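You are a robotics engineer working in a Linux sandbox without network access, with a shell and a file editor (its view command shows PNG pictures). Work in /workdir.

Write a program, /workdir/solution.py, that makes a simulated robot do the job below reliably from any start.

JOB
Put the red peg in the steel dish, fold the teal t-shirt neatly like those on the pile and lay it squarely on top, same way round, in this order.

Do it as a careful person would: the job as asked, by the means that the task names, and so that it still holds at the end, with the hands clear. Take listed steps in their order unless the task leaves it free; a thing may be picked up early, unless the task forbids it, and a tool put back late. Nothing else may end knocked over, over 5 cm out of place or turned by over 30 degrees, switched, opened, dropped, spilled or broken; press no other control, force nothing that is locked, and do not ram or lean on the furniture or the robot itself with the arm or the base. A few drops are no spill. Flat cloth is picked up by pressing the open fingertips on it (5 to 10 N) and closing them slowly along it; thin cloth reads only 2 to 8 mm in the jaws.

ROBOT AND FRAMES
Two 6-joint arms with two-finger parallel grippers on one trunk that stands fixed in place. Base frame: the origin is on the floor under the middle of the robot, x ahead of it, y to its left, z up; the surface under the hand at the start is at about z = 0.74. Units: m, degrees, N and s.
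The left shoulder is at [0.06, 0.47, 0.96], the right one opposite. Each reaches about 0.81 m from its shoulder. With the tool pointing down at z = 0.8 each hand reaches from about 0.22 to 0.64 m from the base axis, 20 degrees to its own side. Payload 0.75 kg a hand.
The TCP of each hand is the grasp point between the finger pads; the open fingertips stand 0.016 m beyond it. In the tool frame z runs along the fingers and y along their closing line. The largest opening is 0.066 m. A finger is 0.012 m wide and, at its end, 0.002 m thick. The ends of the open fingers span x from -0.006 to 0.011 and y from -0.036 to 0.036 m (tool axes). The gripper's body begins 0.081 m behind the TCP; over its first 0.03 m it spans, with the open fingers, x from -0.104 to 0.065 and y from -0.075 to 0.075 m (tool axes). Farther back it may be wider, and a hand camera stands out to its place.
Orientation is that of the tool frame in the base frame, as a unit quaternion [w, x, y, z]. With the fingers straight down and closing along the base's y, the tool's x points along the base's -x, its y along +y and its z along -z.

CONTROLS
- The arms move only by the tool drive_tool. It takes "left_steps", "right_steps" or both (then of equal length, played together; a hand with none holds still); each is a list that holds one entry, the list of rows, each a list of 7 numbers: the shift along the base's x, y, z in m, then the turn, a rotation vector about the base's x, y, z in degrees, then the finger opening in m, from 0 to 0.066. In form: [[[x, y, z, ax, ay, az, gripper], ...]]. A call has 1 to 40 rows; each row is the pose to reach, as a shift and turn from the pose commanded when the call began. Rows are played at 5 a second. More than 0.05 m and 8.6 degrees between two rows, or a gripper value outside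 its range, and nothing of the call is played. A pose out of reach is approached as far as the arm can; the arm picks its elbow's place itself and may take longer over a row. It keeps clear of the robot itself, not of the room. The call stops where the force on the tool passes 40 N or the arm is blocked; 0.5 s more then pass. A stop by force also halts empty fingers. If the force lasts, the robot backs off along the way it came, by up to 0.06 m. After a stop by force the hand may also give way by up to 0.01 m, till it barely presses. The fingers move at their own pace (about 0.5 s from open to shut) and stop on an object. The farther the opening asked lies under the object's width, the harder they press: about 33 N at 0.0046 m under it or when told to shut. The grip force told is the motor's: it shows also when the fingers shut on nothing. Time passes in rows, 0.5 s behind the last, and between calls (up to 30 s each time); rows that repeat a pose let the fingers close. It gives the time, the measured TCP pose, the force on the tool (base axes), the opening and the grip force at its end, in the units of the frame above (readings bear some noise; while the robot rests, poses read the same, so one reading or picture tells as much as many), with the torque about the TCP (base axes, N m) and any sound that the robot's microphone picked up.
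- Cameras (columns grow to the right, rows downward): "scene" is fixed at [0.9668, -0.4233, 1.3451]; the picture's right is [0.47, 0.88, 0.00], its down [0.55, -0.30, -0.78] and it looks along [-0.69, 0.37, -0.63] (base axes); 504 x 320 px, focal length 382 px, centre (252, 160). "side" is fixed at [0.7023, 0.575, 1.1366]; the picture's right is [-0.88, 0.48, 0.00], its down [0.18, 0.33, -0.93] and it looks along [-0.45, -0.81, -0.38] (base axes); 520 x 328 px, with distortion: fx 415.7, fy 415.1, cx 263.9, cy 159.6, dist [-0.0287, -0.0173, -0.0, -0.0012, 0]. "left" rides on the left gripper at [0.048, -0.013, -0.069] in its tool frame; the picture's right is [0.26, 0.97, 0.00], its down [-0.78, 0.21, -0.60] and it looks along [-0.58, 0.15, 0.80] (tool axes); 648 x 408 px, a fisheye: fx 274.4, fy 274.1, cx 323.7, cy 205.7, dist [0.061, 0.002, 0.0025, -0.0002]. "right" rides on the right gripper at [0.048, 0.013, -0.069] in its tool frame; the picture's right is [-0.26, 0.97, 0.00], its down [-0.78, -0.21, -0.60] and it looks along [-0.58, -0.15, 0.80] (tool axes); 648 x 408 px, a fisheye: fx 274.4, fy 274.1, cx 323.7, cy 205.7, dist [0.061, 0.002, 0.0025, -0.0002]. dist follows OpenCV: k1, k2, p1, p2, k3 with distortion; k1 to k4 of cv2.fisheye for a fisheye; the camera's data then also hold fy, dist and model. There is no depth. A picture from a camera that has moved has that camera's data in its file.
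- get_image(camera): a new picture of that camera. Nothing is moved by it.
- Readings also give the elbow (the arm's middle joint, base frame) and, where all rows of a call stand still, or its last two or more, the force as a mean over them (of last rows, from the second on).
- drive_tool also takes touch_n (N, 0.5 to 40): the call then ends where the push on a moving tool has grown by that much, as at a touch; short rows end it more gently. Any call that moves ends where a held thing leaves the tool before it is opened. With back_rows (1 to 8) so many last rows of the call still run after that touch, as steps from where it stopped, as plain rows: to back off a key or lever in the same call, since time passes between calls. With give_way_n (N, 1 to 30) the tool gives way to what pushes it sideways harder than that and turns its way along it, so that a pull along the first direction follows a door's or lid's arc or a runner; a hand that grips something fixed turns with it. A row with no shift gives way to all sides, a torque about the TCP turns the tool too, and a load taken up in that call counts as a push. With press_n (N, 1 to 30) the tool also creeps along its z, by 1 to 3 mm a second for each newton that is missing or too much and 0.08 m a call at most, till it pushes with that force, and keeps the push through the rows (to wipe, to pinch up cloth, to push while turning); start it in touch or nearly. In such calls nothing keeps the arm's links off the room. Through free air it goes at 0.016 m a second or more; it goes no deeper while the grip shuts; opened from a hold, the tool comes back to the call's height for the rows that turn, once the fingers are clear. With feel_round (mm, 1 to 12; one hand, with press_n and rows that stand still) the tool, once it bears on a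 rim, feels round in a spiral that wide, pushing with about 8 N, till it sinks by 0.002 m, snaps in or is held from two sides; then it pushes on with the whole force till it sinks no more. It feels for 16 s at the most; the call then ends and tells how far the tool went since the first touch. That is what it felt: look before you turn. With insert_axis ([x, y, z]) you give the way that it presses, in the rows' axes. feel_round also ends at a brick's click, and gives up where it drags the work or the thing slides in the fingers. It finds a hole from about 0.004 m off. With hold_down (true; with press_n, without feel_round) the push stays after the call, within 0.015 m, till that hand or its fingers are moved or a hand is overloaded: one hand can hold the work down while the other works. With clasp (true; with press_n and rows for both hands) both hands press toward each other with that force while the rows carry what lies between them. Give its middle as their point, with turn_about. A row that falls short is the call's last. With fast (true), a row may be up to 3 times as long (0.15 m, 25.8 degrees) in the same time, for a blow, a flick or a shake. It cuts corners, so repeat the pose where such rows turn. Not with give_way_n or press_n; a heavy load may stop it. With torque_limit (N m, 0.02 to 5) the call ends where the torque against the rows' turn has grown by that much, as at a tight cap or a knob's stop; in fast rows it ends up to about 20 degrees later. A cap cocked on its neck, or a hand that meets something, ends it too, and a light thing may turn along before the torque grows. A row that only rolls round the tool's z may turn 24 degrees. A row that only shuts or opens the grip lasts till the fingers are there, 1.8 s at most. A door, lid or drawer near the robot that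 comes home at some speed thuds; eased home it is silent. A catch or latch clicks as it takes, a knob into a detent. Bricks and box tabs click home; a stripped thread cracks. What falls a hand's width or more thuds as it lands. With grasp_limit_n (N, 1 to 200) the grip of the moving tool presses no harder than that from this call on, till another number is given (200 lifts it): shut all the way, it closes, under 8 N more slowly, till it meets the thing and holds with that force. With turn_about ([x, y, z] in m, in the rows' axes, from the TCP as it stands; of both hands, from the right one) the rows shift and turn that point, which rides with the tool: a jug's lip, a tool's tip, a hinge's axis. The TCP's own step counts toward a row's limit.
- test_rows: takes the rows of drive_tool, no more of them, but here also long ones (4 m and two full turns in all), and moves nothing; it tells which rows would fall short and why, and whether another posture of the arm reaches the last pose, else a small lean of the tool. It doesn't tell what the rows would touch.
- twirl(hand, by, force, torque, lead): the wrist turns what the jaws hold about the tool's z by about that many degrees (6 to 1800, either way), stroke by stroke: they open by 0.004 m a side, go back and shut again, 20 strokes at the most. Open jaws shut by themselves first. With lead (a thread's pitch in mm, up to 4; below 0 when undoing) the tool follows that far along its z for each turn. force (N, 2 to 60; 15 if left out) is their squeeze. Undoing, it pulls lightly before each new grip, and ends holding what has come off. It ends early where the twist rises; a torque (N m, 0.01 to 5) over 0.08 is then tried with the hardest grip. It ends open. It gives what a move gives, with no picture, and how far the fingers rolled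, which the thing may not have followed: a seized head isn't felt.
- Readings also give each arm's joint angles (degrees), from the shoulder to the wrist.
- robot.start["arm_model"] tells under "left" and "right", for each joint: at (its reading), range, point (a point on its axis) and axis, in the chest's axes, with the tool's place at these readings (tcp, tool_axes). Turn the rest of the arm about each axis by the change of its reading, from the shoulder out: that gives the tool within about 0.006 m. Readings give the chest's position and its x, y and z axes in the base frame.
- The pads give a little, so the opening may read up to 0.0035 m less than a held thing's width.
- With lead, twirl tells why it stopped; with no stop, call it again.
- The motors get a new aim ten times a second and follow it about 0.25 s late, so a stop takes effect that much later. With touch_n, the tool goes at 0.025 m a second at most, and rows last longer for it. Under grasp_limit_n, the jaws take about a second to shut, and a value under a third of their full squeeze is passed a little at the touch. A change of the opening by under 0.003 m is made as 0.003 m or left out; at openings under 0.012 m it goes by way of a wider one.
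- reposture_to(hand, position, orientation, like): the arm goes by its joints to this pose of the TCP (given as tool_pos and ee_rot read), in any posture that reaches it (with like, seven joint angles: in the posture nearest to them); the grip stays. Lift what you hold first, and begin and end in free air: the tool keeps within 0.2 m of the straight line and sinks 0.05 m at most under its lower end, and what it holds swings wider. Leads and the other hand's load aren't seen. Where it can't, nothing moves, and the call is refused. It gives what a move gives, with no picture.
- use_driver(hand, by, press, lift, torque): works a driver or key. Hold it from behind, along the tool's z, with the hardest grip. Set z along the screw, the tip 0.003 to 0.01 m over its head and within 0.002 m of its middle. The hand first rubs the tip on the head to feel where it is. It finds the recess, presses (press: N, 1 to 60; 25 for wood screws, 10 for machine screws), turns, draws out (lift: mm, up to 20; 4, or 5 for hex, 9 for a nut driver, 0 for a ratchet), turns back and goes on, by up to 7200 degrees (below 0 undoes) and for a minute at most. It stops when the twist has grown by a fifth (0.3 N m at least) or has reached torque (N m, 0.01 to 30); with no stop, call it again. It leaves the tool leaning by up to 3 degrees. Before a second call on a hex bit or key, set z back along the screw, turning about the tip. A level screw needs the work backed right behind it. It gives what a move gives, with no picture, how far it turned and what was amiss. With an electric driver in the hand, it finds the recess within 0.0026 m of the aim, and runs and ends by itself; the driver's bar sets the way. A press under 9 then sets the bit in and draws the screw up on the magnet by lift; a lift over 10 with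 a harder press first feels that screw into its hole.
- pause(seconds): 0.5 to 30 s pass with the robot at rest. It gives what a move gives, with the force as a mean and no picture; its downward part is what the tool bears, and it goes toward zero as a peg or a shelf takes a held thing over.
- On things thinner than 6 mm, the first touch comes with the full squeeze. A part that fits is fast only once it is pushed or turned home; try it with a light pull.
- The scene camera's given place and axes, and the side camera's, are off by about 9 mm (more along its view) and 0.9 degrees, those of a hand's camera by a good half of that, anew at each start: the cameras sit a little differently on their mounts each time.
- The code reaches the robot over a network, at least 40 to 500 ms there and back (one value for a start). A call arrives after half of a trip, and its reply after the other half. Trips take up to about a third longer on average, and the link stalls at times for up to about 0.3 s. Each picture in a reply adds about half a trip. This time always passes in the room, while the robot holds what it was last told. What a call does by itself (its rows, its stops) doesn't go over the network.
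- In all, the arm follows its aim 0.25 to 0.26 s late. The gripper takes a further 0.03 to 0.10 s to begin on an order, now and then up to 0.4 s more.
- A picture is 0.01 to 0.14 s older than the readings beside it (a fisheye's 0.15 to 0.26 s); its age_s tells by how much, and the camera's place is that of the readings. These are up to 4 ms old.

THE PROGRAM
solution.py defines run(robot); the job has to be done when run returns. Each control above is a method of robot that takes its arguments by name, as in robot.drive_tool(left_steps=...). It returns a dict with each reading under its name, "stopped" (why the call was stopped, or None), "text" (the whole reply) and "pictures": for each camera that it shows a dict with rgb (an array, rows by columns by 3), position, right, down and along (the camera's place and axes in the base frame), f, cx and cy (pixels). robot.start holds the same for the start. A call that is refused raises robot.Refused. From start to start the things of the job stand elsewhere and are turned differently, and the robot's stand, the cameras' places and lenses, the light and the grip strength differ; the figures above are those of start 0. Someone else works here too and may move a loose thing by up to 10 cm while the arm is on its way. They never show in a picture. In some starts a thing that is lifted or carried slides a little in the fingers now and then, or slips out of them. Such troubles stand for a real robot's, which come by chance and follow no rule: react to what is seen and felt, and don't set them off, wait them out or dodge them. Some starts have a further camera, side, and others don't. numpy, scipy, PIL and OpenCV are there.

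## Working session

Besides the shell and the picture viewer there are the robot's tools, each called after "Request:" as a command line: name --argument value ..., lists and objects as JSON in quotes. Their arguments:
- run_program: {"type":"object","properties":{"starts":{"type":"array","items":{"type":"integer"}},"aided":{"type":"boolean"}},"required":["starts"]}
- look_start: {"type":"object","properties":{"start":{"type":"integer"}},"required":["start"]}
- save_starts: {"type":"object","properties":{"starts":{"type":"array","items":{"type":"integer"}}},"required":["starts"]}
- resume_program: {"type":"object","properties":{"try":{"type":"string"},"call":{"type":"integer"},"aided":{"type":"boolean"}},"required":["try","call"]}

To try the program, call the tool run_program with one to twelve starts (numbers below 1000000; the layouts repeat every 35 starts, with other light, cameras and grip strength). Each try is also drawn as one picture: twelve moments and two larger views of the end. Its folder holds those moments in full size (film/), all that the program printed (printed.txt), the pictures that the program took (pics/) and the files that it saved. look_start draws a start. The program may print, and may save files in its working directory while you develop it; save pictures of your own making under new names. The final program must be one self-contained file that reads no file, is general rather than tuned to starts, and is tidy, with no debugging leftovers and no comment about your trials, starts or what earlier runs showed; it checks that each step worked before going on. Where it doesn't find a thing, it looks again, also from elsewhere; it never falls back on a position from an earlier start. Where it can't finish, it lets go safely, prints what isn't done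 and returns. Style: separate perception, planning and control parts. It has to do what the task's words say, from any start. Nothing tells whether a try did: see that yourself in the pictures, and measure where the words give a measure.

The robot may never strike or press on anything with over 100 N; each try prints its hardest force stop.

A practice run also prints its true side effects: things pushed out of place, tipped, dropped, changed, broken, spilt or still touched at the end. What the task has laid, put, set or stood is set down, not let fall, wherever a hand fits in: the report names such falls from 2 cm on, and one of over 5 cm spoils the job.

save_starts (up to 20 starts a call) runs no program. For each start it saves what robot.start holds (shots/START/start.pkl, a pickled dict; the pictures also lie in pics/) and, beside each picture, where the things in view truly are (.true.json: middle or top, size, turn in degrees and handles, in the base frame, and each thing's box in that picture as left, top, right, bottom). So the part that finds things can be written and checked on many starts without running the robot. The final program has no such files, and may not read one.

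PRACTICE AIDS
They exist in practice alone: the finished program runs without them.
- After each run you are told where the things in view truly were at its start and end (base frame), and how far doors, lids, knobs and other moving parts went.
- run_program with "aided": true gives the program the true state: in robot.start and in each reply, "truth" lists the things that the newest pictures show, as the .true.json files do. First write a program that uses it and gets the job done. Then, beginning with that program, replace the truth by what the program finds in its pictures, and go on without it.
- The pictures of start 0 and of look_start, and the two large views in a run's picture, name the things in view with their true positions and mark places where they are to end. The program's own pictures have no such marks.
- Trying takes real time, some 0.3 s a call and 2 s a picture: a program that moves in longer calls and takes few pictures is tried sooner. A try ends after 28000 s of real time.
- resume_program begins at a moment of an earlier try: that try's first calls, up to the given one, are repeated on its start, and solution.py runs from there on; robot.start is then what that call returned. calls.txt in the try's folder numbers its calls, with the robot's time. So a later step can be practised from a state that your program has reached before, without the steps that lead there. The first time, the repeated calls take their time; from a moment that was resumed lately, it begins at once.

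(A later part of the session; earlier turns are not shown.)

View /workdir/viz/m1.png

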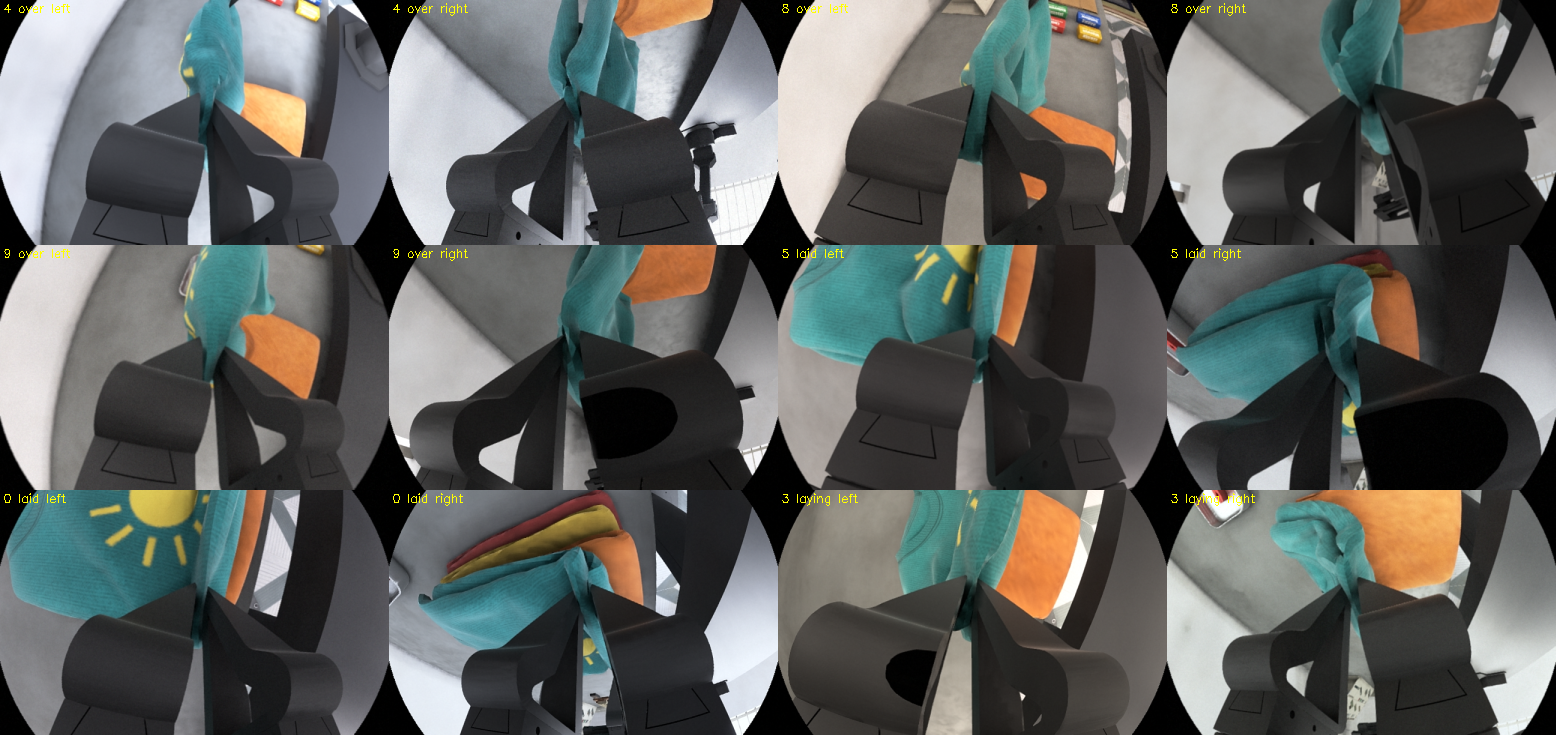

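```bash
cd /workdir && wc -l src/*.py dev/*.py && cat src/00_head.py src/10_see.py
```

```text
   166 src/00_head.py
   350 src/10_see.py
    99 src/11_things.py
   181 src/20_plan.py
   150 src/30_ctl.py
   315 src/40_job.py
    18 dev/common.py
    69 dev/dbg.py
    27 dev/e1.py
    19 dev/e2.py
    46 dev/e3.py
    65 dev/e4.py
    11 dev/e5.py
    34 dev/fold.py
    46 dev/lib0.py
    64 dev/lib1.py
   134 dev/lib2.py
    32 dev/res.py
     1 dev/starts.py
     3 dev/var.py
    80 dev/x1.py
    34 dev/x2.py
  1944 total
"""Put the red peg in the steel dish, fold the teal t-shirt and lay it on the pile.

Parts: geometry, perception (pictures to outlines), planning (outlines to hand paths),
control (hand paths to robot calls) and the job itself, which checks each step.
"""
from collections import namedtuple

import cv2
import numpy as np
from scipy.ndimage import map_coordinates
from scipy.optimize import least_squares
from scipy.spatial.transform import Rotation

HANDS = ("left", "right")
SIDE = {"left": 1, "right": -1}
TABLE = 0.74
OPEN = 0.066


class GiveUp(Exception):
    """The job cannot be carried on."""


# ======================================================================================
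# Geometry
# ======================================================================================

Pose = namedtuple("Pose", "tcp axes opening")
FINGERTIP = np.array([0.0043, 0.0, 0.016])


def turn(rotation_vector):
    return Rotation.from_rotvec(rotation_vector, degrees=True).as_matrix()


def turn_between(start, end):
    return Rotation.from_matrix(end @ start.T).as_rotvec(degrees=True)


def heading(degrees):
    return np.array([np.cos(np.radians(degrees)), np.sin(np.radians(degrees))])


def bearing(vector):
    return np.degrees(np.arctan2(vector[1], vector[0]))


def wrap(degrees, period=360.0):
    return (degrees + period / 2) % period - period / 2


class Frame:
    """A place and a direction on the table: s runs along it and t to its left."""

    def __init__(self, origin, angle):
        self.origin = np.array(origin[:2], float)
        self.angle = float(angle)
        self.along = heading(angle)
        self.across = heading(angle + 90)

    def __call__(self, s, t):
        return self.origin + s * self.along + t * self.across

    def place(self, points):
        return self.origin + np.asarray(points) @ np.array([self.along, self.across])

    def local(self, points):
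        return (np.asarray(points)[..., :2] - self.origin) @ np.array([self.along, self.across]).T

    def moved(self, s, t, angle=0.0, pivot=(0.0, 0.0)):
        """This frame turned about one of its own points and shifted along its own axes."""
        centre = self(pivot[0] + s, pivot[1] + t)
        return Frame(centre - Frame((0, 0), self.angle + angle)(*pivot), self.angle + angle)


def rectangle(s0, s1, t0, t1):
    return np.array([(s0, t0), (s1, t0), (s1, t1), (s0, t1)])


def rounded_rectangle(length, width, radius):
    corners = rectangle(radius - length / 2, length / 2 - radius, radius - width / 2, width / 2 - radius)
    return np.array([corner + radius * heading(180 + 90 * i + angle)
                     for i, corner in enumerate(corners) for angle in range(0, 91, 30)])


def cut(polygon, start, end):
    """The part of a polygon to the left of the line through two points."""
    offset, line = polygon - start, np.subtract(end, start)
    side = line[0] * offset[:, 1] - line[1] * offset[:, 0]
    kept = []
    for a, b, side_a, side_b in zip(polygon, np.roll(polygon, -1, 0), side, np.roll(side, -1)):
        if side_a >= 0:
            kept.append(a)
        if side_a * side_b < 0:
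            kept.append(a + (b - a) * side_a / (side_a - side_b))
    return np.array(kept) if len(kept) > 2 else polygon


def outside_by(points, polygon):
    """Signed distance of points from an anticlockwise polygon, positive outside it."""
    edge = np.roll(polygon, -1, 0) - polygon
    offset = points[:, None] - polygon
    share = np.clip((offset * edge).sum(-1) / ((edge * edge).sum(-1) + 1e-12), 0, 1)
    gap = np.linalg.norm(offset - share[..., None] * edge, axis=-1).min(1)
    straddles = (offset[..., 1] >= 0) != (offset[..., 1] >= edge[:, 1])
    left_of = (edge[:, 0] * offset[..., 1] - edge[:, 1] * offset[..., 0]) * edge[:, 1] > 0
    return np.where((straddles & left_of).sum(1) % 2 == 1, -gap, gap)


class Chain:
    """An arm's kinematics, from the model that the robot gives."""

    JOINTS = [0, 1, 3, 4, 5, 6]

    def __init__(self, start, hand):
        model, chest = start["arm_model"][hand], np.array(start["chest position"])
        self.zero, self.limits, self.points, self.axes = (
            np.array(model[key], float)[self.JOINTS] for key in ("at", "range", "point", "axis"))
        self.points += chest
        self.axes /= np.linalg.norm(self.axes, axis=1, keepdims=True)
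        self.tcp = np.array(model["tcp"]) + chest
        self.tool = Rotation.from_matrix(np.array(model["tool_axes"]).T).as_matrix()

    def forward(self, joints):
        """The TCP, the tool's axes and their change (m and rad) for a radian of each joint."""
        rotation, shift, axes, points = np.eye(3), np.zeros(3), [], []
        for axis, point, step in zip(self.axes, self.points, turn(self.axes * (joints - self.zero)[:, None])):
            axes.append(rotation @ axis)
            points.append(rotation @ point + shift)
            shift = shift + rotation @ (point - step @ point)
            rotation = rotation @ step
        tcp = rotation @ self.tcp + shift
        return tcp, rotation @ self.tool, np.vstack([np.cross(axes, tcp - np.array(points)).T, np.array(axes).T])

    def inverse(self, pose, joints):
        """Joint angles near the given ones for a pose, and by how far they miss it."""
        weight = np.repeat([1.0, 0.2], 3)
        for _ in range(60):
            tcp, axes, jacobian = self.forward(joints)
            miss = np.r_[pose.tcp - tcp, np.radians(turn_between(axes, pose.axes))] * weight
            if np.linalg.norm(miss) < 1e-4:
                break
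            jacobian = jacobian * weight[:, None]
            pull = jacobian.T @ miss
            free = np.where(pull > 0, joints < self.limits[:, 1], joints > self.limits[:, 0])
            jacobian = jacobian * free
            damping = 1e-4 + 0.2 * np.linalg.norm(miss)
            step = np.degrees(np.linalg.solve(jacobian.T @ jacobian + damping * np.eye(6), jacobian.T @ miss))
            joints = np.clip(joints + step * min(1, 10 / np.abs(step).max()), *self.limits.T)
        return joints, np.linalg.norm(miss)


def nudged(pose, change):
    """A pose changed by a shift (m) and a turn (rad)."""
    return Pose(pose.tcp + change[:3], turn(np.degrees(change[3:])) @ pose.axes, pose.opening)


def raised(pose, height):
    return pose._replace(tcp=pose.tcp + [0, 0, height])


def blend(a, b, share):
    return Pose(a.tcp + share * (b.tcp - a.tcp), turn(share * turn_between(a.axes, b.axes)) @ a.axes,
                a.opening + share * (b.opening - a.opening))


# ======================================================================================
# Perception
# ======================================================================================

# A finger's outline near its end, and a hull of all of it, from its inner face (tool axes).
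FINGER_EDGES = np.array([[(-0.0145, 0.0037, -0.025), (-0.0005, 0, 0.016)],
                         [(-0.0005, 0, 0.016), (0.009, 0, 0.016)],
                         [(0.009, 0.002, 0.016), (0.0183, 0.0167, -0.025)]])
FINGER_HULLS = (
    np.vstack([FINGER_EDGES.reshape(-1, 3), [(-0.032, 0.008, -0.075), (0.026, 0.03, -0.06), (0.026, 0.006, -0.06)]]),
    np.array([(x, y, z) for x in (-0.02, 0.021) for y, z in
              ((0.012, -0.025), (0.021, -0.024), (0.04, -0.03), (0.052, -0.05), (0.05, -0.08), (0.01, -0.08))]))

# The right half of a t-shirt's outline, from the middle of its hem to the nape.
HALF_SHIRT = np.array([(0, 0), (0, -0.167), (0.261, -0.167), (0.247, -0.207), (0.338, -0.259), (0.347, -0.253),
                       (0.40, -0.167), (0.438, -0.072), (0.452, -0.054), (0.442, -0.04), (0.437, -0.02), (0.436, 0)])
SHIRT = np.vstack([HALF_SHIRT, HALF_SHIRT[-2:0:-1] * [1, -1]])


class HandEye:
    """How a hand and its camera truly lie, against what the motors tell."""

    # Likely sizes of the joints' offsets and of their sag (degrees), and of the arm's own shift (m).
    SPREADS = [1, 1, 1, 2.5, 2, 2.5] + [0.7, 0.7, 0.7, 1.0] + [0.006] * 3

    def __init__(self):
        self.values = np.zeros(len(self.SPREADS))
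        self.mount = np.zeros(3)

    def error(self, jacobian):
        offsets = self.values[:6] + np.r_[0, self.values[6:10], 0] * jacobian[2] / 0.4
        return jacobian @ np.radians(offsets) + np.r_[self.values[10:], 0, 0, 0]


class View:
    """One picture of a hand's fisheye camera."""

    def __init__(self, picture, reading, jacobian, eye):
        self.rgb = picture["rgb"]
        self.reading, self.jacobian, self.eye = reading, jacobian, eye
        self.focal = np.array([picture["f"], picture.get("fy", picture["f"])])
        self.centre = np.array([picture["cx"], picture["cy"]])
        self.distortion = np.array(picture["dist"][:4])
        self.lens = (np.array(picture["position"]) - reading.tcp) @ reading.axes
        self.lens_axes = np.array([picture[key] for key in ("right", "down", "along")]) @ reading.axes
        self.colour = cv2.GaussianBlur(self.rgb.astype(np.float32), (0, 0), 0.8)
        self._clear = None

    @property
    def pose(self):
        return nudged(self.reading, self.eye.error(self.jacobian))

    def _bend(self, angle):
        return 1 + sum(k * angle ** (2 * i + 2) for i, k in enumerate(self.distortion))

    def pixels_of_tool(self, points):
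        ray = (points - self.lens - self.eye.mount) @ self.lens_axes.T
        radius = np.maximum(np.linalg.norm(ray[..., :2], axis=-1, keepdims=True), 1e-9)
        angle = np.minimum(np.arctan2(radius, ray[..., 2:]), 1.9)
        return ray[..., :2] / radius * angle * self._bend(angle) * self.focal + self.centre

    def pixels(self, points):
        pose = self.pose
        return self.pixels_of_tool((points - pose.tcp) @ pose.axes)

    def tool_rays(self, pixels):
        flat = (pixels - self.centre) / self.focal
        bent = np.maximum(np.linalg.norm(flat, axis=-1, keepdims=True), 1e-9)
        angle = bent
        for _ in range(6):
            angle = bent / self._bend(angle)
        return np.concatenate([flat / bent * np.sin(angle), np.cos(angle)], -1) @ self.lens_axes

    def cast(self, tool_rays):
        """The lens's place and these rays in the base frame."""
        pose = self.pose
        return pose.tcp + pose.axes @ (self.lens + self.eye.mount), tool_rays @ pose.axes.T

    @property
    def clear(self):
        """Mask of the pixels that show neither the own fingers nor the lens's dark rim."""
        if self._clear is None:
            hidden = np.zeros(self.rgb.shape[:2], np.uint8)
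            share = np.linspace(0, 1, 7)[:, None, None, None]
            for hull in FINGER_HULLS:
                for side in (-1, 1):
                    corners = (hull + [0, self.reading.opening / 2, 0]) * [1, side, 1]
                    lines = (corners[:, None] * share + corners * (1 - share)).reshape(-1, 3)
                    cv2.fillConvexPoly(hidden, cv2.convexHull(self.pixels_of_tool(lines).astype(np.int32)), 1)
            rows, columns = np.indices(hidden.shape)
            hidden[np.hypot(columns - self.centre[0], rows - self.centre[1]) > 0.48 * hidden.shape[1]] = 1
            hidden[[0, -1]] = 1
            self._clear = cv2.dilate(hidden, np.ones((11, 11))) == 0
        return self._clear

    def teal(self):
        red, green, blue = np.moveaxis(self.colour, -1, 0)
        return (np.minimum(green, blue) - red) / (green + 12) > 0.2

    def red(self):
        red, green, blue = np.moveaxis(self.colour, -1, 0)
        return (red - np.maximum(green, blue) > 0.26 * (red + 12)) & (green - blue < 0.3 * (red - blue))

    def warm(self):
        red, _, blue = np.moveaxis(self.colour, -1, 0)
        return red - blue > 0.33 * (red + 12)

    def glints(self):
        """How far each pixel is on a thin, bright and colourless line (0 to 1)."""
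        light = np.log(self.colour.mean(-1) + 10)
        ridge = cv2.morphologyEx(light, cv2.MORPH_TOPHAT, cv2.getStructuringElement(cv2.MORPH_ELLIPSE, (11, 11)))
        coloured = cv2.dilate((self.warm() | self.teal()).astype(np.uint8), np.ones((7, 7))) > 0
        return np.where(coloured, 0, np.clip(ridge / 0.15 - 0.3, 0, 1))

    def border(self, mask, count=300):
        """Rays (tool axes) through the border of a mask's large blobs, where nothing hides it."""
        contours = cv2.findContours(mask.astype(np.uint8), cv2.RETR_EXTERNAL, cv2.CHAIN_APPROX_NONE)[0]
        points = np.vstack([c[:, 0] for c in contours if cv2.contourArea(c) > 300] + [np.zeros((0, 2), int)])
        value = self.colour.max(-1)
        robot = (value < 0.45 * np.median(value[self.clear])) & ~mask
        robot = cv2.dilate(cv2.morphologyEx(robot.astype(np.uint8), cv2.MORPH_OPEN, np.ones((7, 7))), np.ones((9, 9)))
        points = points[(self.clear & (robot == 0))[points[:, 1], points[:, 0]]]
        rays = self.tool_rays(points.astype(float))
        rays = rays[self.cast(rays)[1][:, 2] < -0.25]
        return rays[::max(1, len(rays) // count)]

    def sample(self, image, points):
        """An image's values at points of the room, and whether each is in plain sight."""
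        pixel = np.round(self.pixels(points)).astype(int)
        column = np.clip(pixel[..., 0], 0, image.shape[1] - 1)
        row = np.clip(pixel[..., 1], 0, image.shape[0] - 1)
        return image[row, column], self.clear[row, column]


def on_level(lens, rays, z):
    return lens[:2] + rays[..., :2] * (z - lens[2]) / np.minimum(rays[..., 2:], -0.05)


def lifted(points, z):
    return np.concatenate([points, np.full_like(points[..., :1], z)], -1)


def find_mount(views):
    """The camera's offset on its hand, from where the open fingers show against the brighter room."""
    view = views[0]
    light = np.log(np.max([v.colour.max(-1) for v in views], 0) + 10)
    share = np.linspace(0.08, 0.92, 12)[:, None]
    points, normals = [], []
    for side in (-1, 1):
        edges = (FINGER_EDGES + [0, view.reading.opening / 2, 0]) * [1, side, 1]
        inside = view.pixels_of_tool(edges.mean((0, 1)))
        for start, end in edges:
            points.append(start + share * (end - start))
            pixel = view.pixels_of_tool(points[-1])
            normal = np.gradient(pixel, axis=0)[:, ::-1] * [1, -1]
            normal *= np.sign(((pixel - inside) * normal).sum(1, keepdims=True))
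            normals.append(normal / np.linalg.norm(normal, axis=1, keepdims=True))
    points, normals = np.vstack(points), np.vstack(normals)
    grid = np.indices((9, 9, 9)).reshape(3, -1).T - 4
    offset = np.zeros(3)
    for step, reach in ((0.0025, 5.0), (0.001, 2.5), (0.0004, 1.5)):
        offsets = offset + grid * step
        pixel = view.pixels_of_tool(points - offsets[:, None])
        outer, inner = (map_coordinates(light, np.moveaxis((pixel + k * normals)[..., ::-1], -1, 0), order=1,
                                        mode="nearest") for k in (reach, -reach))
        score = np.clip(outer - inner, -0.6, 0.6).mean(1) - 160 * (offsets ** 2).sum(1)
        offset = offsets[score.argmax()]
    return view.eye.mount + offset


class Plan:
    """A grid over the table, on which what several views show is put together."""

    def __init__(self, frame=Frame((0, 0), 0), s=(0.1, 0.86), t=(-0.7, 0.6), cell=0.004):
        self.frame, self.cell = frame, cell
        self.local = np.stack(np.meshgrid(np.arange(*s, cell), np.arange(*t, cell), indexing="ij"), -1)
        self.points = frame.place(self.local)

    def votes(self, views, masks, z):
        """From 1 where all views show their mask to -1 where none does; 0 where unseen."""
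        total, weight = np.zeros((2, *self.points.shape[:2]))
        points = lifted(self.points, z)
        for view, mask in zip(views, masks):
            hit, seen = view.sample(mask, points)
            ray = points - view.cast(np.zeros(3))[0]
            share = seen * (np.abs(ray[..., 2]) / np.linalg.norm(ray, axis=-1)) ** 4
            total += share * (2.0 * hit - 1)
            weight += share
        return (total / (weight + 0.01)).astype(np.float32)

    def disc(self, radius):
        return cv2.getStructuringElement(cv2.MORPH_ELLIPSE, (2 * round(radius / self.cell) + 1,) * 2)

    def stamp(self, polygon, angle, line=0.0):
        """A polygon, or its edge as a line so wide, drawn round the middle of a kernel that sums to 1."""
        half = int((np.linalg.norm(polygon, axis=1).max() + line) / self.cell) + 2
        kernel = np.zeros((2 * half + 1,) * 2, np.float32)
        corners = Frame((0, 0), angle - self.frame.angle).place(polygon) / self.cell + half
        corners = [np.round(16 * corners[:, ::-1]).astype(np.int32)]
        if line:
            cv2.polylines(kernel, corners, True, 1, round(line / self.cell), shift=4)
        else:
            cv2.fillPoly(kernel, corners, 1, shift=4)
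        return kernel / kernel.sum()

    def best(self, scores_at, angles):
        """The frame with the highest score among all cells and angles, and that score."""
        best = (None, -np.inf)
        for angle in angles:
            scores = scores_at(angle)
            cell = np.unravel_index(scores.argmax(), scores.shape)
            if scores[cell] > best[1]:
                best = (Frame(self.points[cell], angle), float(scores[cell]))
        return best

    def best_match(self, votes, polygon, angles):
        """The frame in which a polygon covers the votes best."""
        middle = (polygon.max(0) + polygon.min(0)) / 2
        frame, _ = self.best(lambda angle: mean_under(self.stamp(polygon - middle, angle), votes), angles)
        return frame.moved(*-middle)


def mean_under(kernel, grid):
    return cv2.filter2D(grid, -1, kernel, borderType=cv2.BORDER_CONSTANT)


def plan_round(spot, reach, cell):
    return Plan(Frame(spot, 0), (-reach, reach), (-reach, reach), cell)


def misses(view, rays, frame, polygon, height=0.0, base=TABLE):
    """By about how many pixels rays pass outside the silhouette of a polygon of some height."""
    lens, rays = view.cast(rays)
    levels = (0.002,) if height == 0 else np.linspace(0.002, height - 0.002, 2 + int(height / 0.02))
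    gap = np.min([outside_by(frame.local(on_level(lens, rays, base + z)), polygon) for z in levels], 0)
    return gap * view.focal[0] * np.abs(rays[:, 2]) ** 1.5 / (lens[2] - base)


def fit(errors, spreads, widths=(12, 4, 1.5)):
    """Values near zero (within their spreads) that make most of the pixel errors small."""
    spreads = np.array(spreads, float)
    values = np.zeros(len(spreads))
    for width in widths:
        def residuals(x):
            error = errors(x * spreads)
            return np.r_[0.3 * np.sign(error) * np.sqrt(np.log1p((error / width) ** 2)) * 1.5, x]
        values = least_squares(residuals, values, diff_step=None, max_nfev=25, xtol=1e-3, ftol=1e-4).x
    return values * spreads


def calibrate(views, eyes):
    """Find the spread-out shirt and both hands' errors together; gives it and the fit's quality."""
    masks = [view.teal() for view in views]
    plan = Plan()
    guess = plan.best_match(plan.votes(views, masks, TABLE), SHIRT, range(-180, 180, 6))
    borders = [view.border(mask, 120) for view, mask in zip(views, masks)]

    def adopt(x):
        for eye, values in zip(eyes, np.split(x[4:], len(eyes))):
            eye.values = values
        return guess.moved(x[0], x[1], x[2], (0.22, 0)), 1 + x[3]

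    def errors(x):
        frame, scale = adopt(x)
        return np.concatenate([misses(v, b, frame, SHIRT * scale) for v, b in zip(views, borders)])

    x = fit(errors, [0.05, 0.05, 10, 0.01] + HandEye.SPREADS * len(eyes))
    return Garment(*adopt(x)), np.mean(np.abs(errors(x)) < 2.5)


class Garment:
    """The shirt as it lies: its frame (at the middle of the hem, toward the collar) and its folds.

    A fold is told by where it passes the two ends of the part that is left: "left" and "right" by
    their t at the hem and at the shoulder, "waist" by its s at the right and at the left.
    """

    def __init__(self, frame, scale, folds=None):
        self.frame, self.scale, self.folds = frame, scale, dict(folds or {})
        self.length = SHIRT[:, 0].max() * scale

    def but(self, frame=None, **folds):
        return Garment(frame or self.frame, self.scale, {**self.folds, **folds})

    def folded(self, width, length):
        """This shirt as it lies when it is folded to a size."""
        return self.but(left=np.full(2, width / 2), right=np.full(2, -width / 2), waist=np.full(2, self.length - length))

    @property
    def width(self):
        return np.mean(self.folds["left"] - self.folds["right"])

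    @property
    def folded_length(self):
        return self.length - np.mean(self.folds["waist"])

    @property
    def middle(self):
        """The frame at the middle of the folded shirt."""
        return self.frame.moved(self.length - self.folded_length / 2, np.mean([self.folds["left"], self.folds["right"]]))

    @property
    def thickness(self):
        return (0.0, 0.010, 0.012, 0.028)[len(self.folds)]

    @property
    def outline(self):
        outline = SHIRT * self.scale
        for name, (a, b) in self.folds.items():
            line = {"left": ((self.length, b), (0, a)), "right": ((0, a), (self.length, b)),
                    "waist": ((b, 0.1), (a, -0.1))}[name]
            outline = cut(outline, *line)
        return outline


def align(views, guess, near=None, reach=0.03, slack=0.015, base=TABLE, radius=0.1, swivel=2):
    """Fit a garment to what the views show, or only round one of its points; gives it and the fit's quality."""
    pivot = guess.outline.mean(0) if near is None else np.array(near)
    borders = []
    for view in views:
        rays = view.border(view.teal(), 600)
        if near is not None:
            rays = rays[np.linalg.norm(guess.frame.local(on_level(*view.cast(rays), base)) - pivot, axis=1) < radius]
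        borders.append(rays[::max(1, len(rays) // 200)])
    if sum(map(len, borders)) < 20:
        return guess, 0.0

    def adopt(x):
        folds = {name: fold + x[3 + 2 * i:5 + 2 * i] for i, (name, fold) in enumerate(guess.folds.items())}
        return guess.but(guess.frame.moved(*x[:3], pivot), **folds)

    def errors(x):
        shirt = adopt(x)
        outline = shirt.outline
        return np.concatenate([misses(view, rays, shirt.frame, outline, shirt.thickness, base)
                               for view, rays in zip(views, borders)])

    spreads = [reach, reach, 8 if near is None else swivel] + [slack] * 2 * len(guess.folds)
    x = fit(errors, spreads, (15, 5, 2) if near is None else (25, 8, 4))
    return adopt(x), np.mean(np.abs(errors(x)) < (4 if near is None else 8))


def search(views, guess, angles=range(-30, 31, 3)):
    """Find a garment anywhere on the table, turned about as guessed."""
    plan = Plan()
    votes = plan.votes(views, [view.teal() for view in views], TABLE + guess.thickness / 2)
    frame = plan.best_match(votes, guess.outline, [guess.frame.angle + angle for angle in angles])
    return align(views, guess.but(frame))
```

```bash
cd /workdir && cat src/11_things.py src/20_plan.py
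```

```text
PEG_LENGTH, PEG_HEIGHT = 0.08, 0.016
DISH_RIM = rounded_rectangle(0.127, 0.097, 0.02)
DISH_HEIGHT = 0.027


def find_peg(views, pile, near=None, floor=TABLE):
    """The frame of a red blob of the peg's size that is no part of a larger thing, or None."""
    plan = Plan(cell=0.002) if near is None else plan_round(near, 0.18, 0.0015)
    z = floor + PEG_HEIGHT / 2
    red = plan.votes(views, [view.red() for view in views], z) > 0.05
    warm = plan.votes(views, [view.warm() for view in views], z) > 0.05
    count, labels = cv2.connectedComponents(cv2.morphologyEx(red.astype(np.uint8), cv2.MORPH_CLOSE, plan.disc(0.008)))
    found = []
    for label in range(1, count):
        blob = (labels == label).astype(np.uint8)
        points = plan.points[blob > 0]
        if len(points) * plan.cell ** 2 < 0.0004:
            continue
        frame = Frame(points.mean(0), bearing(np.linalg.svd(points - points.mean(0), full_matrices=False)[2][0]))
        low, high = np.percentile(frame.local(points), (1, 99), axis=0)
        length, width = high - low
        crowd = warm[cv2.dilate(blob, plan.disc(0.018)) > cv2.dilate(blob, plan.disc(0.008))].mean()
        on_pile = outside_by(pile.shirt.frame.local(frame.origin[None]), pile.shirt.outline)[0] < 0.012
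        if 0.05 < length < 0.11 and width < 0.035 and crowd < 0.25 and not on_pile:
            away = 0 if near is None else np.linalg.norm(frame.origin - near)
            found.append((abs(length - PEG_LENGTH) + 0.2 * crowd + 0.2 * away, frame.moved(*(low + high) / 2)))
    return min(found, key=lambda pair: pair[0])[1] if found else None


def find_dish(views, near=None):
    """The frame of the steel dish, by its gleaming rim, or None."""
    plan = Plan(cell=0.003) if near is None else plan_round(near, 0.2, 0.0015)
    z = TABLE + DISH_HEIGHT
    seen = plan.votes(views, [view.clear for view in views], z)
    gleam = cv2.GaussianBlur(plan.votes(views, [view.glints() for view in views], z) + seen, (0, 0), 1.0) / 2
    frame, score = plan.best(lambda angle: mean_under(plan.stamp(DISH_RIM, angle, 0.003), gleam)
                             - mean_under(plan.stamp(DISH_RIM * 1.3, angle, 0.006), gleam), range(0, 180, 4))
    find_dish.score = score
    return frame if score > 0.15 else None


class Pile:
    """The pile's top shirt, as a folded garment, and the level that it offers."""

    def __init__(self, shirt, top):
        self.shirt, self.top = shirt, top

    def at(self, middle):
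        return Pile(self.shirt.but(middle.moved(*-self.shirt.frame.local(self.shirt.middle.origin))), self.top)


def seams(views, frame, z):
    """How strongly thin dark lines, as of a collar, show in a patch round a frame."""
    points = lifted(Plan(frame, (-0.025, 0.025), (-0.05, 0.05), 0.002).points, z)
    depths = []
    for view in views:
        green, seen = view.sample(view.colour[..., 1], points)
        if seen.all():
            light = cv2.GaussianBlur(np.log(green + 10), (0, 0), 1.0)
            depths.append(np.mean(cv2.morphologyEx(light, cv2.MORPH_BLACKHAT, np.ones((13, 13))) ** 2))
    return np.mean(depths) if depths else np.nan


def find_pile(views, scale, known=None):
    """Find the pile and measure its shirts, or find a known pile again; None if it is not seen."""
    masks = [view.warm() for view in views]
    shirt = Garment(None, scale).folded(0.19 * scale, 0.23 * scale) if known is None else known.shirt
    height = 0.06 if known is None else known.top - TABLE
    plan = Plan()
    angles = range(-180, 180, 4) if known is None else shirt.frame.angle + np.arange(-32, 33, 4)
    guess = plan.best_match(plan.votes(views, masks, TABLE + height - 0.01), shirt.outline, angles)
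    middle = (shirt.length - shirt.folded_length / 2, 0)
    if known is None:
        front, back = (seams(views, guess.moved(middle[0] + s, 0), TABLE + height) for s in (0.055, -0.055))
        log('  seams', round(front * 1e3, 2), round(back * 1e3, 2))
        if not max(front, back) > 2 * min(back, front):
            return None
        guess = guess.moved(0, 0, 0 if front > back else 180, middle)
    borders = []
    for view, mask in zip(views, masks):
        rays = view.border(mask, 600)
        rays = rays[outside_by(guess.local(on_level(*view.cast(rays), TABLE + height / 2)), shirt.outline) < 0.06]
        borders.append(rays[::max(1, len(rays) // 120)])
    if sum(map(len, borders)) < 40:
        return None

    def adopt(x):
        sized = shirt.folded(shirt.width + x[3], shirt.folded_length + x[4])
        return Pile(sized.but(guess.moved(*x[:3], middle)), TABLE + height + x[5])

    def errors(x):
        pile = adopt(x)
        return np.concatenate([misses(view, rays, pile.shirt.frame, pile.shirt.outline, pile.top - TABLE)
                               for view, rays in zip(views, borders)])

    spreads = [0.03, 0.03, 8] + ([0.01, 0.01, 0.006] if known is None else [0.001] * 3)
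    x = fit(errors, spreads, (10, 4))
    return adopt(x) if np.mean(1 / (1 + (errors(x) / 3) ** 2)) > 0.4 else None

# ======================================================================================
# Planning
# ======================================================================================

SHOULDERS = {"left": np.array([0.06, 0.47, 0.96]), "right": np.array([0.06, -0.47, 0.96])}
# The arm's links, its elbow's lowest place from the shoulder (out, up) and the front edge of the base (x, z).
FOREARM, STRETCH, HAND_LENGTH = 0.299, 0.58, 0.194
LOW_ELBOW = (0.284, 0.115)
BASE_EDGE = (0.168, 0.905)
COLUMN_ROOM = 0.175
GRIPPER_BODY = np.array([(x, side * y, z) for x, y in ((-0.104, 0.04), (-0.03, 0.075), (0.065, 0.075))
                         for side in (-1, 1) for z in (-0.081, -0.111)])


def overreach(hand, pose):
    """By how far a pose lies beyond the arm's easy reach."""
    wrist = pose.tcp - HAND_LENGTH * pose.axes[:, 2] - SHOULDERS[hand]
    drop = max(LOW_ELBOW[1] - wrist[2] + 0.012, 0)
    return max(np.linalg.norm(wrist) - STRETCH, np.hypot(np.hypot(*wrist[:2]) - LOW_ELBOW[0], drop) - FOREARM)


def meets_base(pose):
    corners = pose.tcp + GRIPPER_BODY @ pose.axes.T
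    wrist = pose.tcp - HAND_LENGTH * pose.axes[:, 2]
    return (((corners[:, 0] < BASE_EDGE[0]) & (corners[:, 2] < BASE_EDGE[1])).any()
            or min(np.hypot(*(wrist - shoulder)[:2]) for shoulder in SHOULDERS.values()) < COLUMN_ROOM)


def tip_pose(spot, height, axes, opening):
    """The pose with the fingertips over a spot and the lowest of them so high above the table."""
    rise = 0.005 * abs(axes[2, 0]) + opening / 2 * abs(axes[2, 1])
    return Pose(np.r_[spot, TABLE + height + rise] - axes @ FINGERTIP, axes, opening)


def tool_axes(yaw, tilt=0.0, lean=0.0):
    """Fingers down, with the camera facing yaw; tilt swings them that way and lean to the left of it."""
    return Rotation.from_euler("ZYX", [yaw, -tilt, lean], degrees=True).as_matrix() @ np.diag([-1.0, 1.0, -1.0])


def hand_pose(spot, height, yaw, tilt=0.0, lean=0.0, opening=OPEN):
    return tip_pose(spot, height, tool_axes(yaw, tilt, lean), opening)


def reaching_pose(hand, spot, height, axes, opening=0.0):
    """Like tip_pose, but slanted as far as is needed to reach the spot or to keep off the base."""
    away = heading(bearing(spot - SHOULDERS[hand][:2]))
    pose = tip_pose(spot, height, axes, opening)
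    for _ in range(60):
        if overreach(hand, pose) > 0:
            slant = [away[1], -away[0], 0]
        elif meets_base(pose):
            slant = [0, 1, 0]
        else:
            break
        pose = tip_pose(spot, height, turn(slant) @ pose.axes, opening)
    return pose


def look_pose(hand, spot, yaw=0.0, height=0.3, opening=OPEN):
    """A pose from which the hand's camera shows the surroundings of a spot."""
    spot = np.array(spot) - 0.05 * height * heading(yaw)
    while overreach(hand, hand_pose(spot, height, yaw, -8)) > 0:
        spot = spot - 0.005 * heading(bearing(spot - SHOULDERS[hand][:2]))
    while meets_base(hand_pose(spot, height, yaw, -8)):
        spot = spot + [0.005, 0]
    return hand_pose(spot, height, yaw, -8, opening=opening)


def wrist_roll(hand, pose):
    """The last joint's angle for a pose with the fingers about straight down."""
    wrist = pose.tcp - HAND_LENGTH * pose.axes[:, 2] - SHOULDERS[hand]
    return wrap(bearing(-pose.axes[:, 0]) - bearing(wrist))


def free_path(hand, start, end):
    """A way through free air on which the wrist does not roll past its stop, and a moment's rest."""
    half = blend(start, end, 0.5)
    if abs(wrap(wrist_roll(hand, half) - (wrist_roll(hand, start) + wrist_roll(hand, end)) / 2)) > 90:
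        half = half._replace(axes=half.axes @ turn([0, 0, 180]))
    return [half, end, end, end]


def against_drift(hand, path):
    """A path offset for how a pressing hand drifts outward, creeps along its fingers and lags by friction."""
    tips = np.array([pose.tcp[:2] for pose in path])
    steps = np.diff(tips, axis=0, prepend=tips[:1])
    offsets = []
    for pose, tip, step in zip(path, tips, steps):
        reach = tip - SHOULDERS[hand][:2]
        offsets.append(0.004 * step / (np.linalg.norm(step) + 0.0005) - 0.016 * reach
                       - 0.065 * (reach @ reach) * pose.axes[:2, 2])
    return [pose._replace(tcp=pose.tcp + np.r_[offset, 0]) for pose, offset in zip(path, offsets)]


def slide_paths(start, end, spots, yaws, height, splay=0.0):
    """Paths of fingertips that press on cloth and take it from one frame to another."""
    pivot = np.mean(list(spots.values()), 0)
    angle = wrap(end.angle - start.angle)
    shift = start.local(end(*pivot)) - pivot
    shares = np.linspace(0, 1, 1 + int(max(2, np.linalg.norm(shift) / 0.02, abs(angle) / 5.5)))
    frames = [start.moved(*shift * share, angle * share, pivot) for share in shares]
    return {hand: [reaching_pose(hand, frame(*(spot + 0.02 * share * (spot - pivot))), height,
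                                 tool_axes(yaws[hand] + angle * share, 0, -SIDE[hand] * splay))
                   for frame, share in zip(frames, shares)]
            for hand, spot in spots.items()}


def spots_abreast(shirt, direction):
    """Two spots well inside a folded shirt, in line with a direction on the table."""
    line = heading(direction - shirt.frame.angle)
    room = np.array([shirt.folded_length / 2 - 0.036, shirt.width / 2 - 0.03])
    arm = line * min(room / (np.abs(line) + 1e-6))
    return {hand: shirt.frame.local(shirt.middle.origin) + SIDE[hand] * arm for hand in HANDS}


def push_path(pile, goal, tilts):
    """Where the open fingers come down beside a pile, and their path that takes it sideways to a goal."""
    start = pile.shirt.middle
    side = np.sign(start.local(goal.origin)[1])
    contact = -side * (pile.shirt.width / 2 + 0.010)
    shares = np.linspace(0, 1, 2 + int(np.linalg.norm(goal.origin - start.origin) / 0.016))
    frames = [start.moved(*start.local(goal.origin) * share, wrap(goal.angle - start.angle) * share) for share in shares]
    path = [hand_pose(frame(0, contact), 0.008, frame.angle + 90 * side, np.interp(i, (0, 5), tilts))
            for i, frame in enumerate(frames)]
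    return path[0]._replace(tcp=path[0].tcp - 0.010 * side * np.r_[start.across, 0]), path


class EdgeGrip:
    """A pinch across the cloth's edge: one finger pins the cloth, the other sweeps the edge against it.

    The camera faces along the edge, to the left (facing 1) or the right (-1) of the inward direction.
    """

    def __init__(self, hand, edge, inward, facing, bite, tilt=0.0, level=0.0, lean=0.0, sweep=0.015):
        self.hand, self.edge, self.inward, self.facing = hand, np.array(edge), inward, facing
        self.level, self.lean, self.opening = level, lean, min(bite + sweep, OPEN)
        self.spot = self.edge + bite * heading(inward)
        self.tilt = tilt
        while 0 <= self.tilt < 24 and overreach(hand, self.at_edge(0.0)) > 0:
            self.tilt += 1

    def axes(self, tilt, lean, twist=0.0):
        """A positive lean points the fingers inward."""
        return tool_axes(self.inward + twist + 90 * self.facing, tilt, -self.facing * lean)

    def at_edge(self, height, shut=0.0):
        opening = self.opening * (1 - shut)
        return tip_pose(self.spot - opening / 2 * heading(self.inward), self.level + height,
                        self.axes(self.tilt, self.lean), opening)

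    def carry(self, points, leans, twists=0.0, tilts=0.0):
        """Poses through points (x, y, height), the lean and the twist changing evenly between two values."""
        angles = (np.linspace(*np.broadcast_to(pair, 2), len(points)) for pair in (tilts, leans, twists))
        return [reaching_pose(self.hand, point[:2], point[2], self.axes(*angle))
                for point, *angle in zip(np.array(points), *angles)]


def arch(start, end, rise, heights):
    """Points on half an ellipse from one spot to another."""
    angles = np.linspace(0, np.pi, 13)[1:]
    shares = (1 - np.cos(angles)) / 2
    lift = rise * np.linalg.norm(end - start) / 2 * np.sin(angles)
    return np.c_[start + shares[:, None] * (end - start), np.interp(shares, (0, 1), heights) + lift]


def descent(start, end, heights, sag):
    """Points from over one spot down to another, on a quarter ellipse or, with a sag of 1, on its chord."""
    shares = np.linspace(0, 1, 11)
    forward = np.sin(shares * np.pi / 2) * (1 - sag) + shares * sag
    down = (1 - np.cos(shares * np.pi / 2)) * (1 - sag) + shares * sag
    return np.c_[start + forward[:, None] * (end - start), np.interp(down, (0, 1), heights)]


def release_path(hand, pose, direction, opening, comb):
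    """Open a little, comb the cloth's edge flat along a direction and rise."""
    tip = pose.tcp + pose.axes @ FINGERTIP
    height = tip[2] - TABLE - 0.005 * abs(pose.axes[2, 0])
    steps = [(0, 0)] * 3 + [(comb * share, 0) for share in (1 / 3, 2 / 3, 1)] + [(comb, 0.025), (comb, 0.06)]
    return [reaching_pose(hand, tip[:2] + along * direction, height + up, pose.axes, opening) for along, up in steps]
```

```bash
cd /workdir && cat src/30_ctl.py
```

```text
# ======================================================================================
# Control
# ======================================================================================

class Arm:
    """One arm: where it is, where it is aimed, and what must be commanded to get it there."""

    # The joints trail their command by about this much (degrees), as their friction holds them back.
    LAG = np.array([0.25, 1.1, 0.9, 0.7, 0.6, 0.5])
    # A pressing hand stays behind its command by this much (m) times the square of its reach (m).
    GIVE = 0.065
    # A free hand sags by this much (m) times the square of its reach (m).
    SAG = 0.05

    def __init__(self, hand, start):
        self.hand = hand
        self.chain = Chain(start, hand)
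        self.eye = HandEye()
        self.read(start)
        self.lag = np.zeros(6)
        self.sent = self.reading
        self.stay()

    def read(self, reply):
        w, x, y, z = reply[self.hand + "_ee_rot"]
        self.reading = Pose(np.array(reply[self.hand + "_tool_pos"], float),
                            Rotation.from_quat([x, y, z, w]).as_matrix(),
                            float(np.clip(reply[self.hand + "_width"], 0, OPEN)))
        self.joints = np.array(reply[self.hand + "_joint angles"], float)[Chain.JOINTS]
        self.jacobian = self.chain.forward(self.joints)[2]
        self.force = np.array(reply[self.hand + "_wrist_force"])

    @property
    def pose(self):
        return nudged(self.reading, self.eye.error(self.jacobian))

    @property
    def tip(self):
        pose = self.pose
        return pose.tcp + pose.axes @ FINGERTIP

    def stay(self, opening=None):
        """Aim at where the hand is."""
        self.aim = self.pose._replace(opening=self.reading.opening if opening is None else opening)
        self.aim_joints, self.aim_jacobian = self.joints, self.jacobian

    def command_for(self, pose):
        """Aim at the next pose; gives the command that makes up for the arm's errors and friction."""
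        told = nudged(pose, -self.eye.error(self.aim_jacobian))
        joints = self.chain.inverse(told, self.aim_joints)[0]
        self.lag = np.clip(self.lag + 2 * (joints - self.aim_joints), -self.LAG, self.LAG)
        self.aim, self.aim_joints, self.aim_jacobian = pose, joints, self.chain.forward(joints)[2]
        return nudged(pose, self.aim_jacobian @ np.radians(self.lag) - self.eye.error(self.aim_jacobian))

    def rows_for(self, poses):
        origin, reach, rows = self.sent, self.aim_jacobian[2, 1], []
        for pose in poses:
            command = self.command_for(pose)
            shift, twist = command.tcp - self.sent.tcp, turn_between(self.sent.axes, command.axes)
            shift *= min(1, 0.047 / (np.linalg.norm(shift) + 1e-9))
            twist *= min(1, 8.4 / (np.linalg.norm(twist) + 1e-9))
            self.sent = nudged(self.sent, np.r_[shift, np.radians(twist)])
            row = raised(self.sent, self.SAG * (self.aim_jacobian[2, 1] ** 2 - reach ** 2))
            rows.append(np.r_[row.tcp - origin.tcp, turn_between(origin.axes, row.axes), np.clip(pose.opening, 0, OPEN)].tolist())
        return rows

    def learn(self, share):
        """Let later commands make up for a share of what the hand has missed its command by."""
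        felt = nudged(self.reading, self.aim_jacobian @ np.radians(self.lag))
        miss = np.r_[felt.tcp - self.sent.tcp, np.radians(turn_between(self.sent.axes, felt.axes))]
        self.sent = nudged(self.sent, share * miss)

    def note_press(self):
        """Take in that pressing has carried the command on, beyond what the fingers touch."""
        along = self.sent.axes[:, 2]
        depth = self.GIVE * self.jacobian[2, 1] ** 2
        self.sent = self.sent._replace(tcp=self.sent.tcp + along * (depth - (self.sent.tcp - self.reading.tcp) @ along))


class Rig:
    """Both arms and their cameras."""

    def __init__(self, robot):
        self.robot = robot
        self.arms = {hand: Arm(hand, robot.start) for hand in HANDS}

    def __getitem__(self, hand):
        return self.arms[hand]

    def _note(self, reply):
        self.reply = reply
        for arm in self.arms.values():
            arm.read(reply)

    def view(self, hand, reply=None):
        reply = reply or self.robot.get_image(camera=hand)
        self.shown = reply
        arm = self[hand]
        return View(reply["pictures"][hand], arm.reading, arm.jacobian, arm.eye)

    def go(self, poses):
        """Take hands to poses through free air."""
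        return self.move({hand: free_path(hand, self[hand].aim, pose) for hand, pose in poses.items()})

    def look(self, poses):
        """Take hands to poses and give what their cameras show there."""
        self.go(poses)
        return [self.view(hand) for hand in poses]

    def move(self, paths, step=0.043, twist=8.0, trust=0.6, **options):
        """Move hands together along lists of poses of equal length; tells whether they got through."""
        paths = {hand: [self[hand].aim] + (path if isinstance(path, list) else [path]) for hand, path in paths.items()}
        poses = {hand: [] for hand in paths}
        for legs in zip(*(zip(path, path[1:]) for path in paths.values())):
            count = int(np.ceil(max(1, *(np.linalg.norm(b.tcp - a.tcp) / step for a, b in legs),
                                    *(np.linalg.norm(turn_between(a.axes, b.axes)) / twist for a, b in legs)) - 1e-6))
            for hand, (a, b) in zip(paths, legs):
                poses[hand] += [blend(a, b, (k + 1) / count) for k in range(count)]
        for first in range(0, len(poses[next(iter(poses))]), 40):
            steps = {hand + "_steps": [self[hand].rows_for(poses[hand][first:first + 40])] for hand in poses}
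            self._note(self.robot.drive_tool(**steps, **options))
            halted = bool(self.reply["stopped"]) or "out of reach" in self.reply["text"]
            for hand in poses:
                if halted:
                    self[hand].stay(self[hand].aim.opening)
                    self[hand].learn(1.0)
                elif "press_n" in options:
                    self[hand].note_press()
                else:
                    self[hand].learn(trust)
            if halted:
                return False
        return True

    def press_along(self, paths, force=7.0):
        """Come down to the paths' first poses, then follow the paths with a steady push."""
        self.move({hand: raised(path[0], 0.012) for hand, path in paths.items()})
        self.move({hand: path[0] for hand, path in paths.items()}, step=0.01, trust=0.0)
        return self.move({hand: [path[0]] + against_drift(hand, [path[0]] * 3 + path) for hand, path in paths.items()},
                         press_n=force)

    def rise(self, hands, height, opening=None):
        """Lift hands straight up, with the same opening or another."""
        aims = {hand: self[hand].aim if opening is None else self[hand].aim._replace(opening=opening) for hand in hands}
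        return self.move({hand: raised(aim, height) for hand, aim in aims.items()}, step=0.03, trust=0.9)

    def holds_cloth(self, hand):
        return 0.0008 < self[hand].reading.opening < 0.02
```

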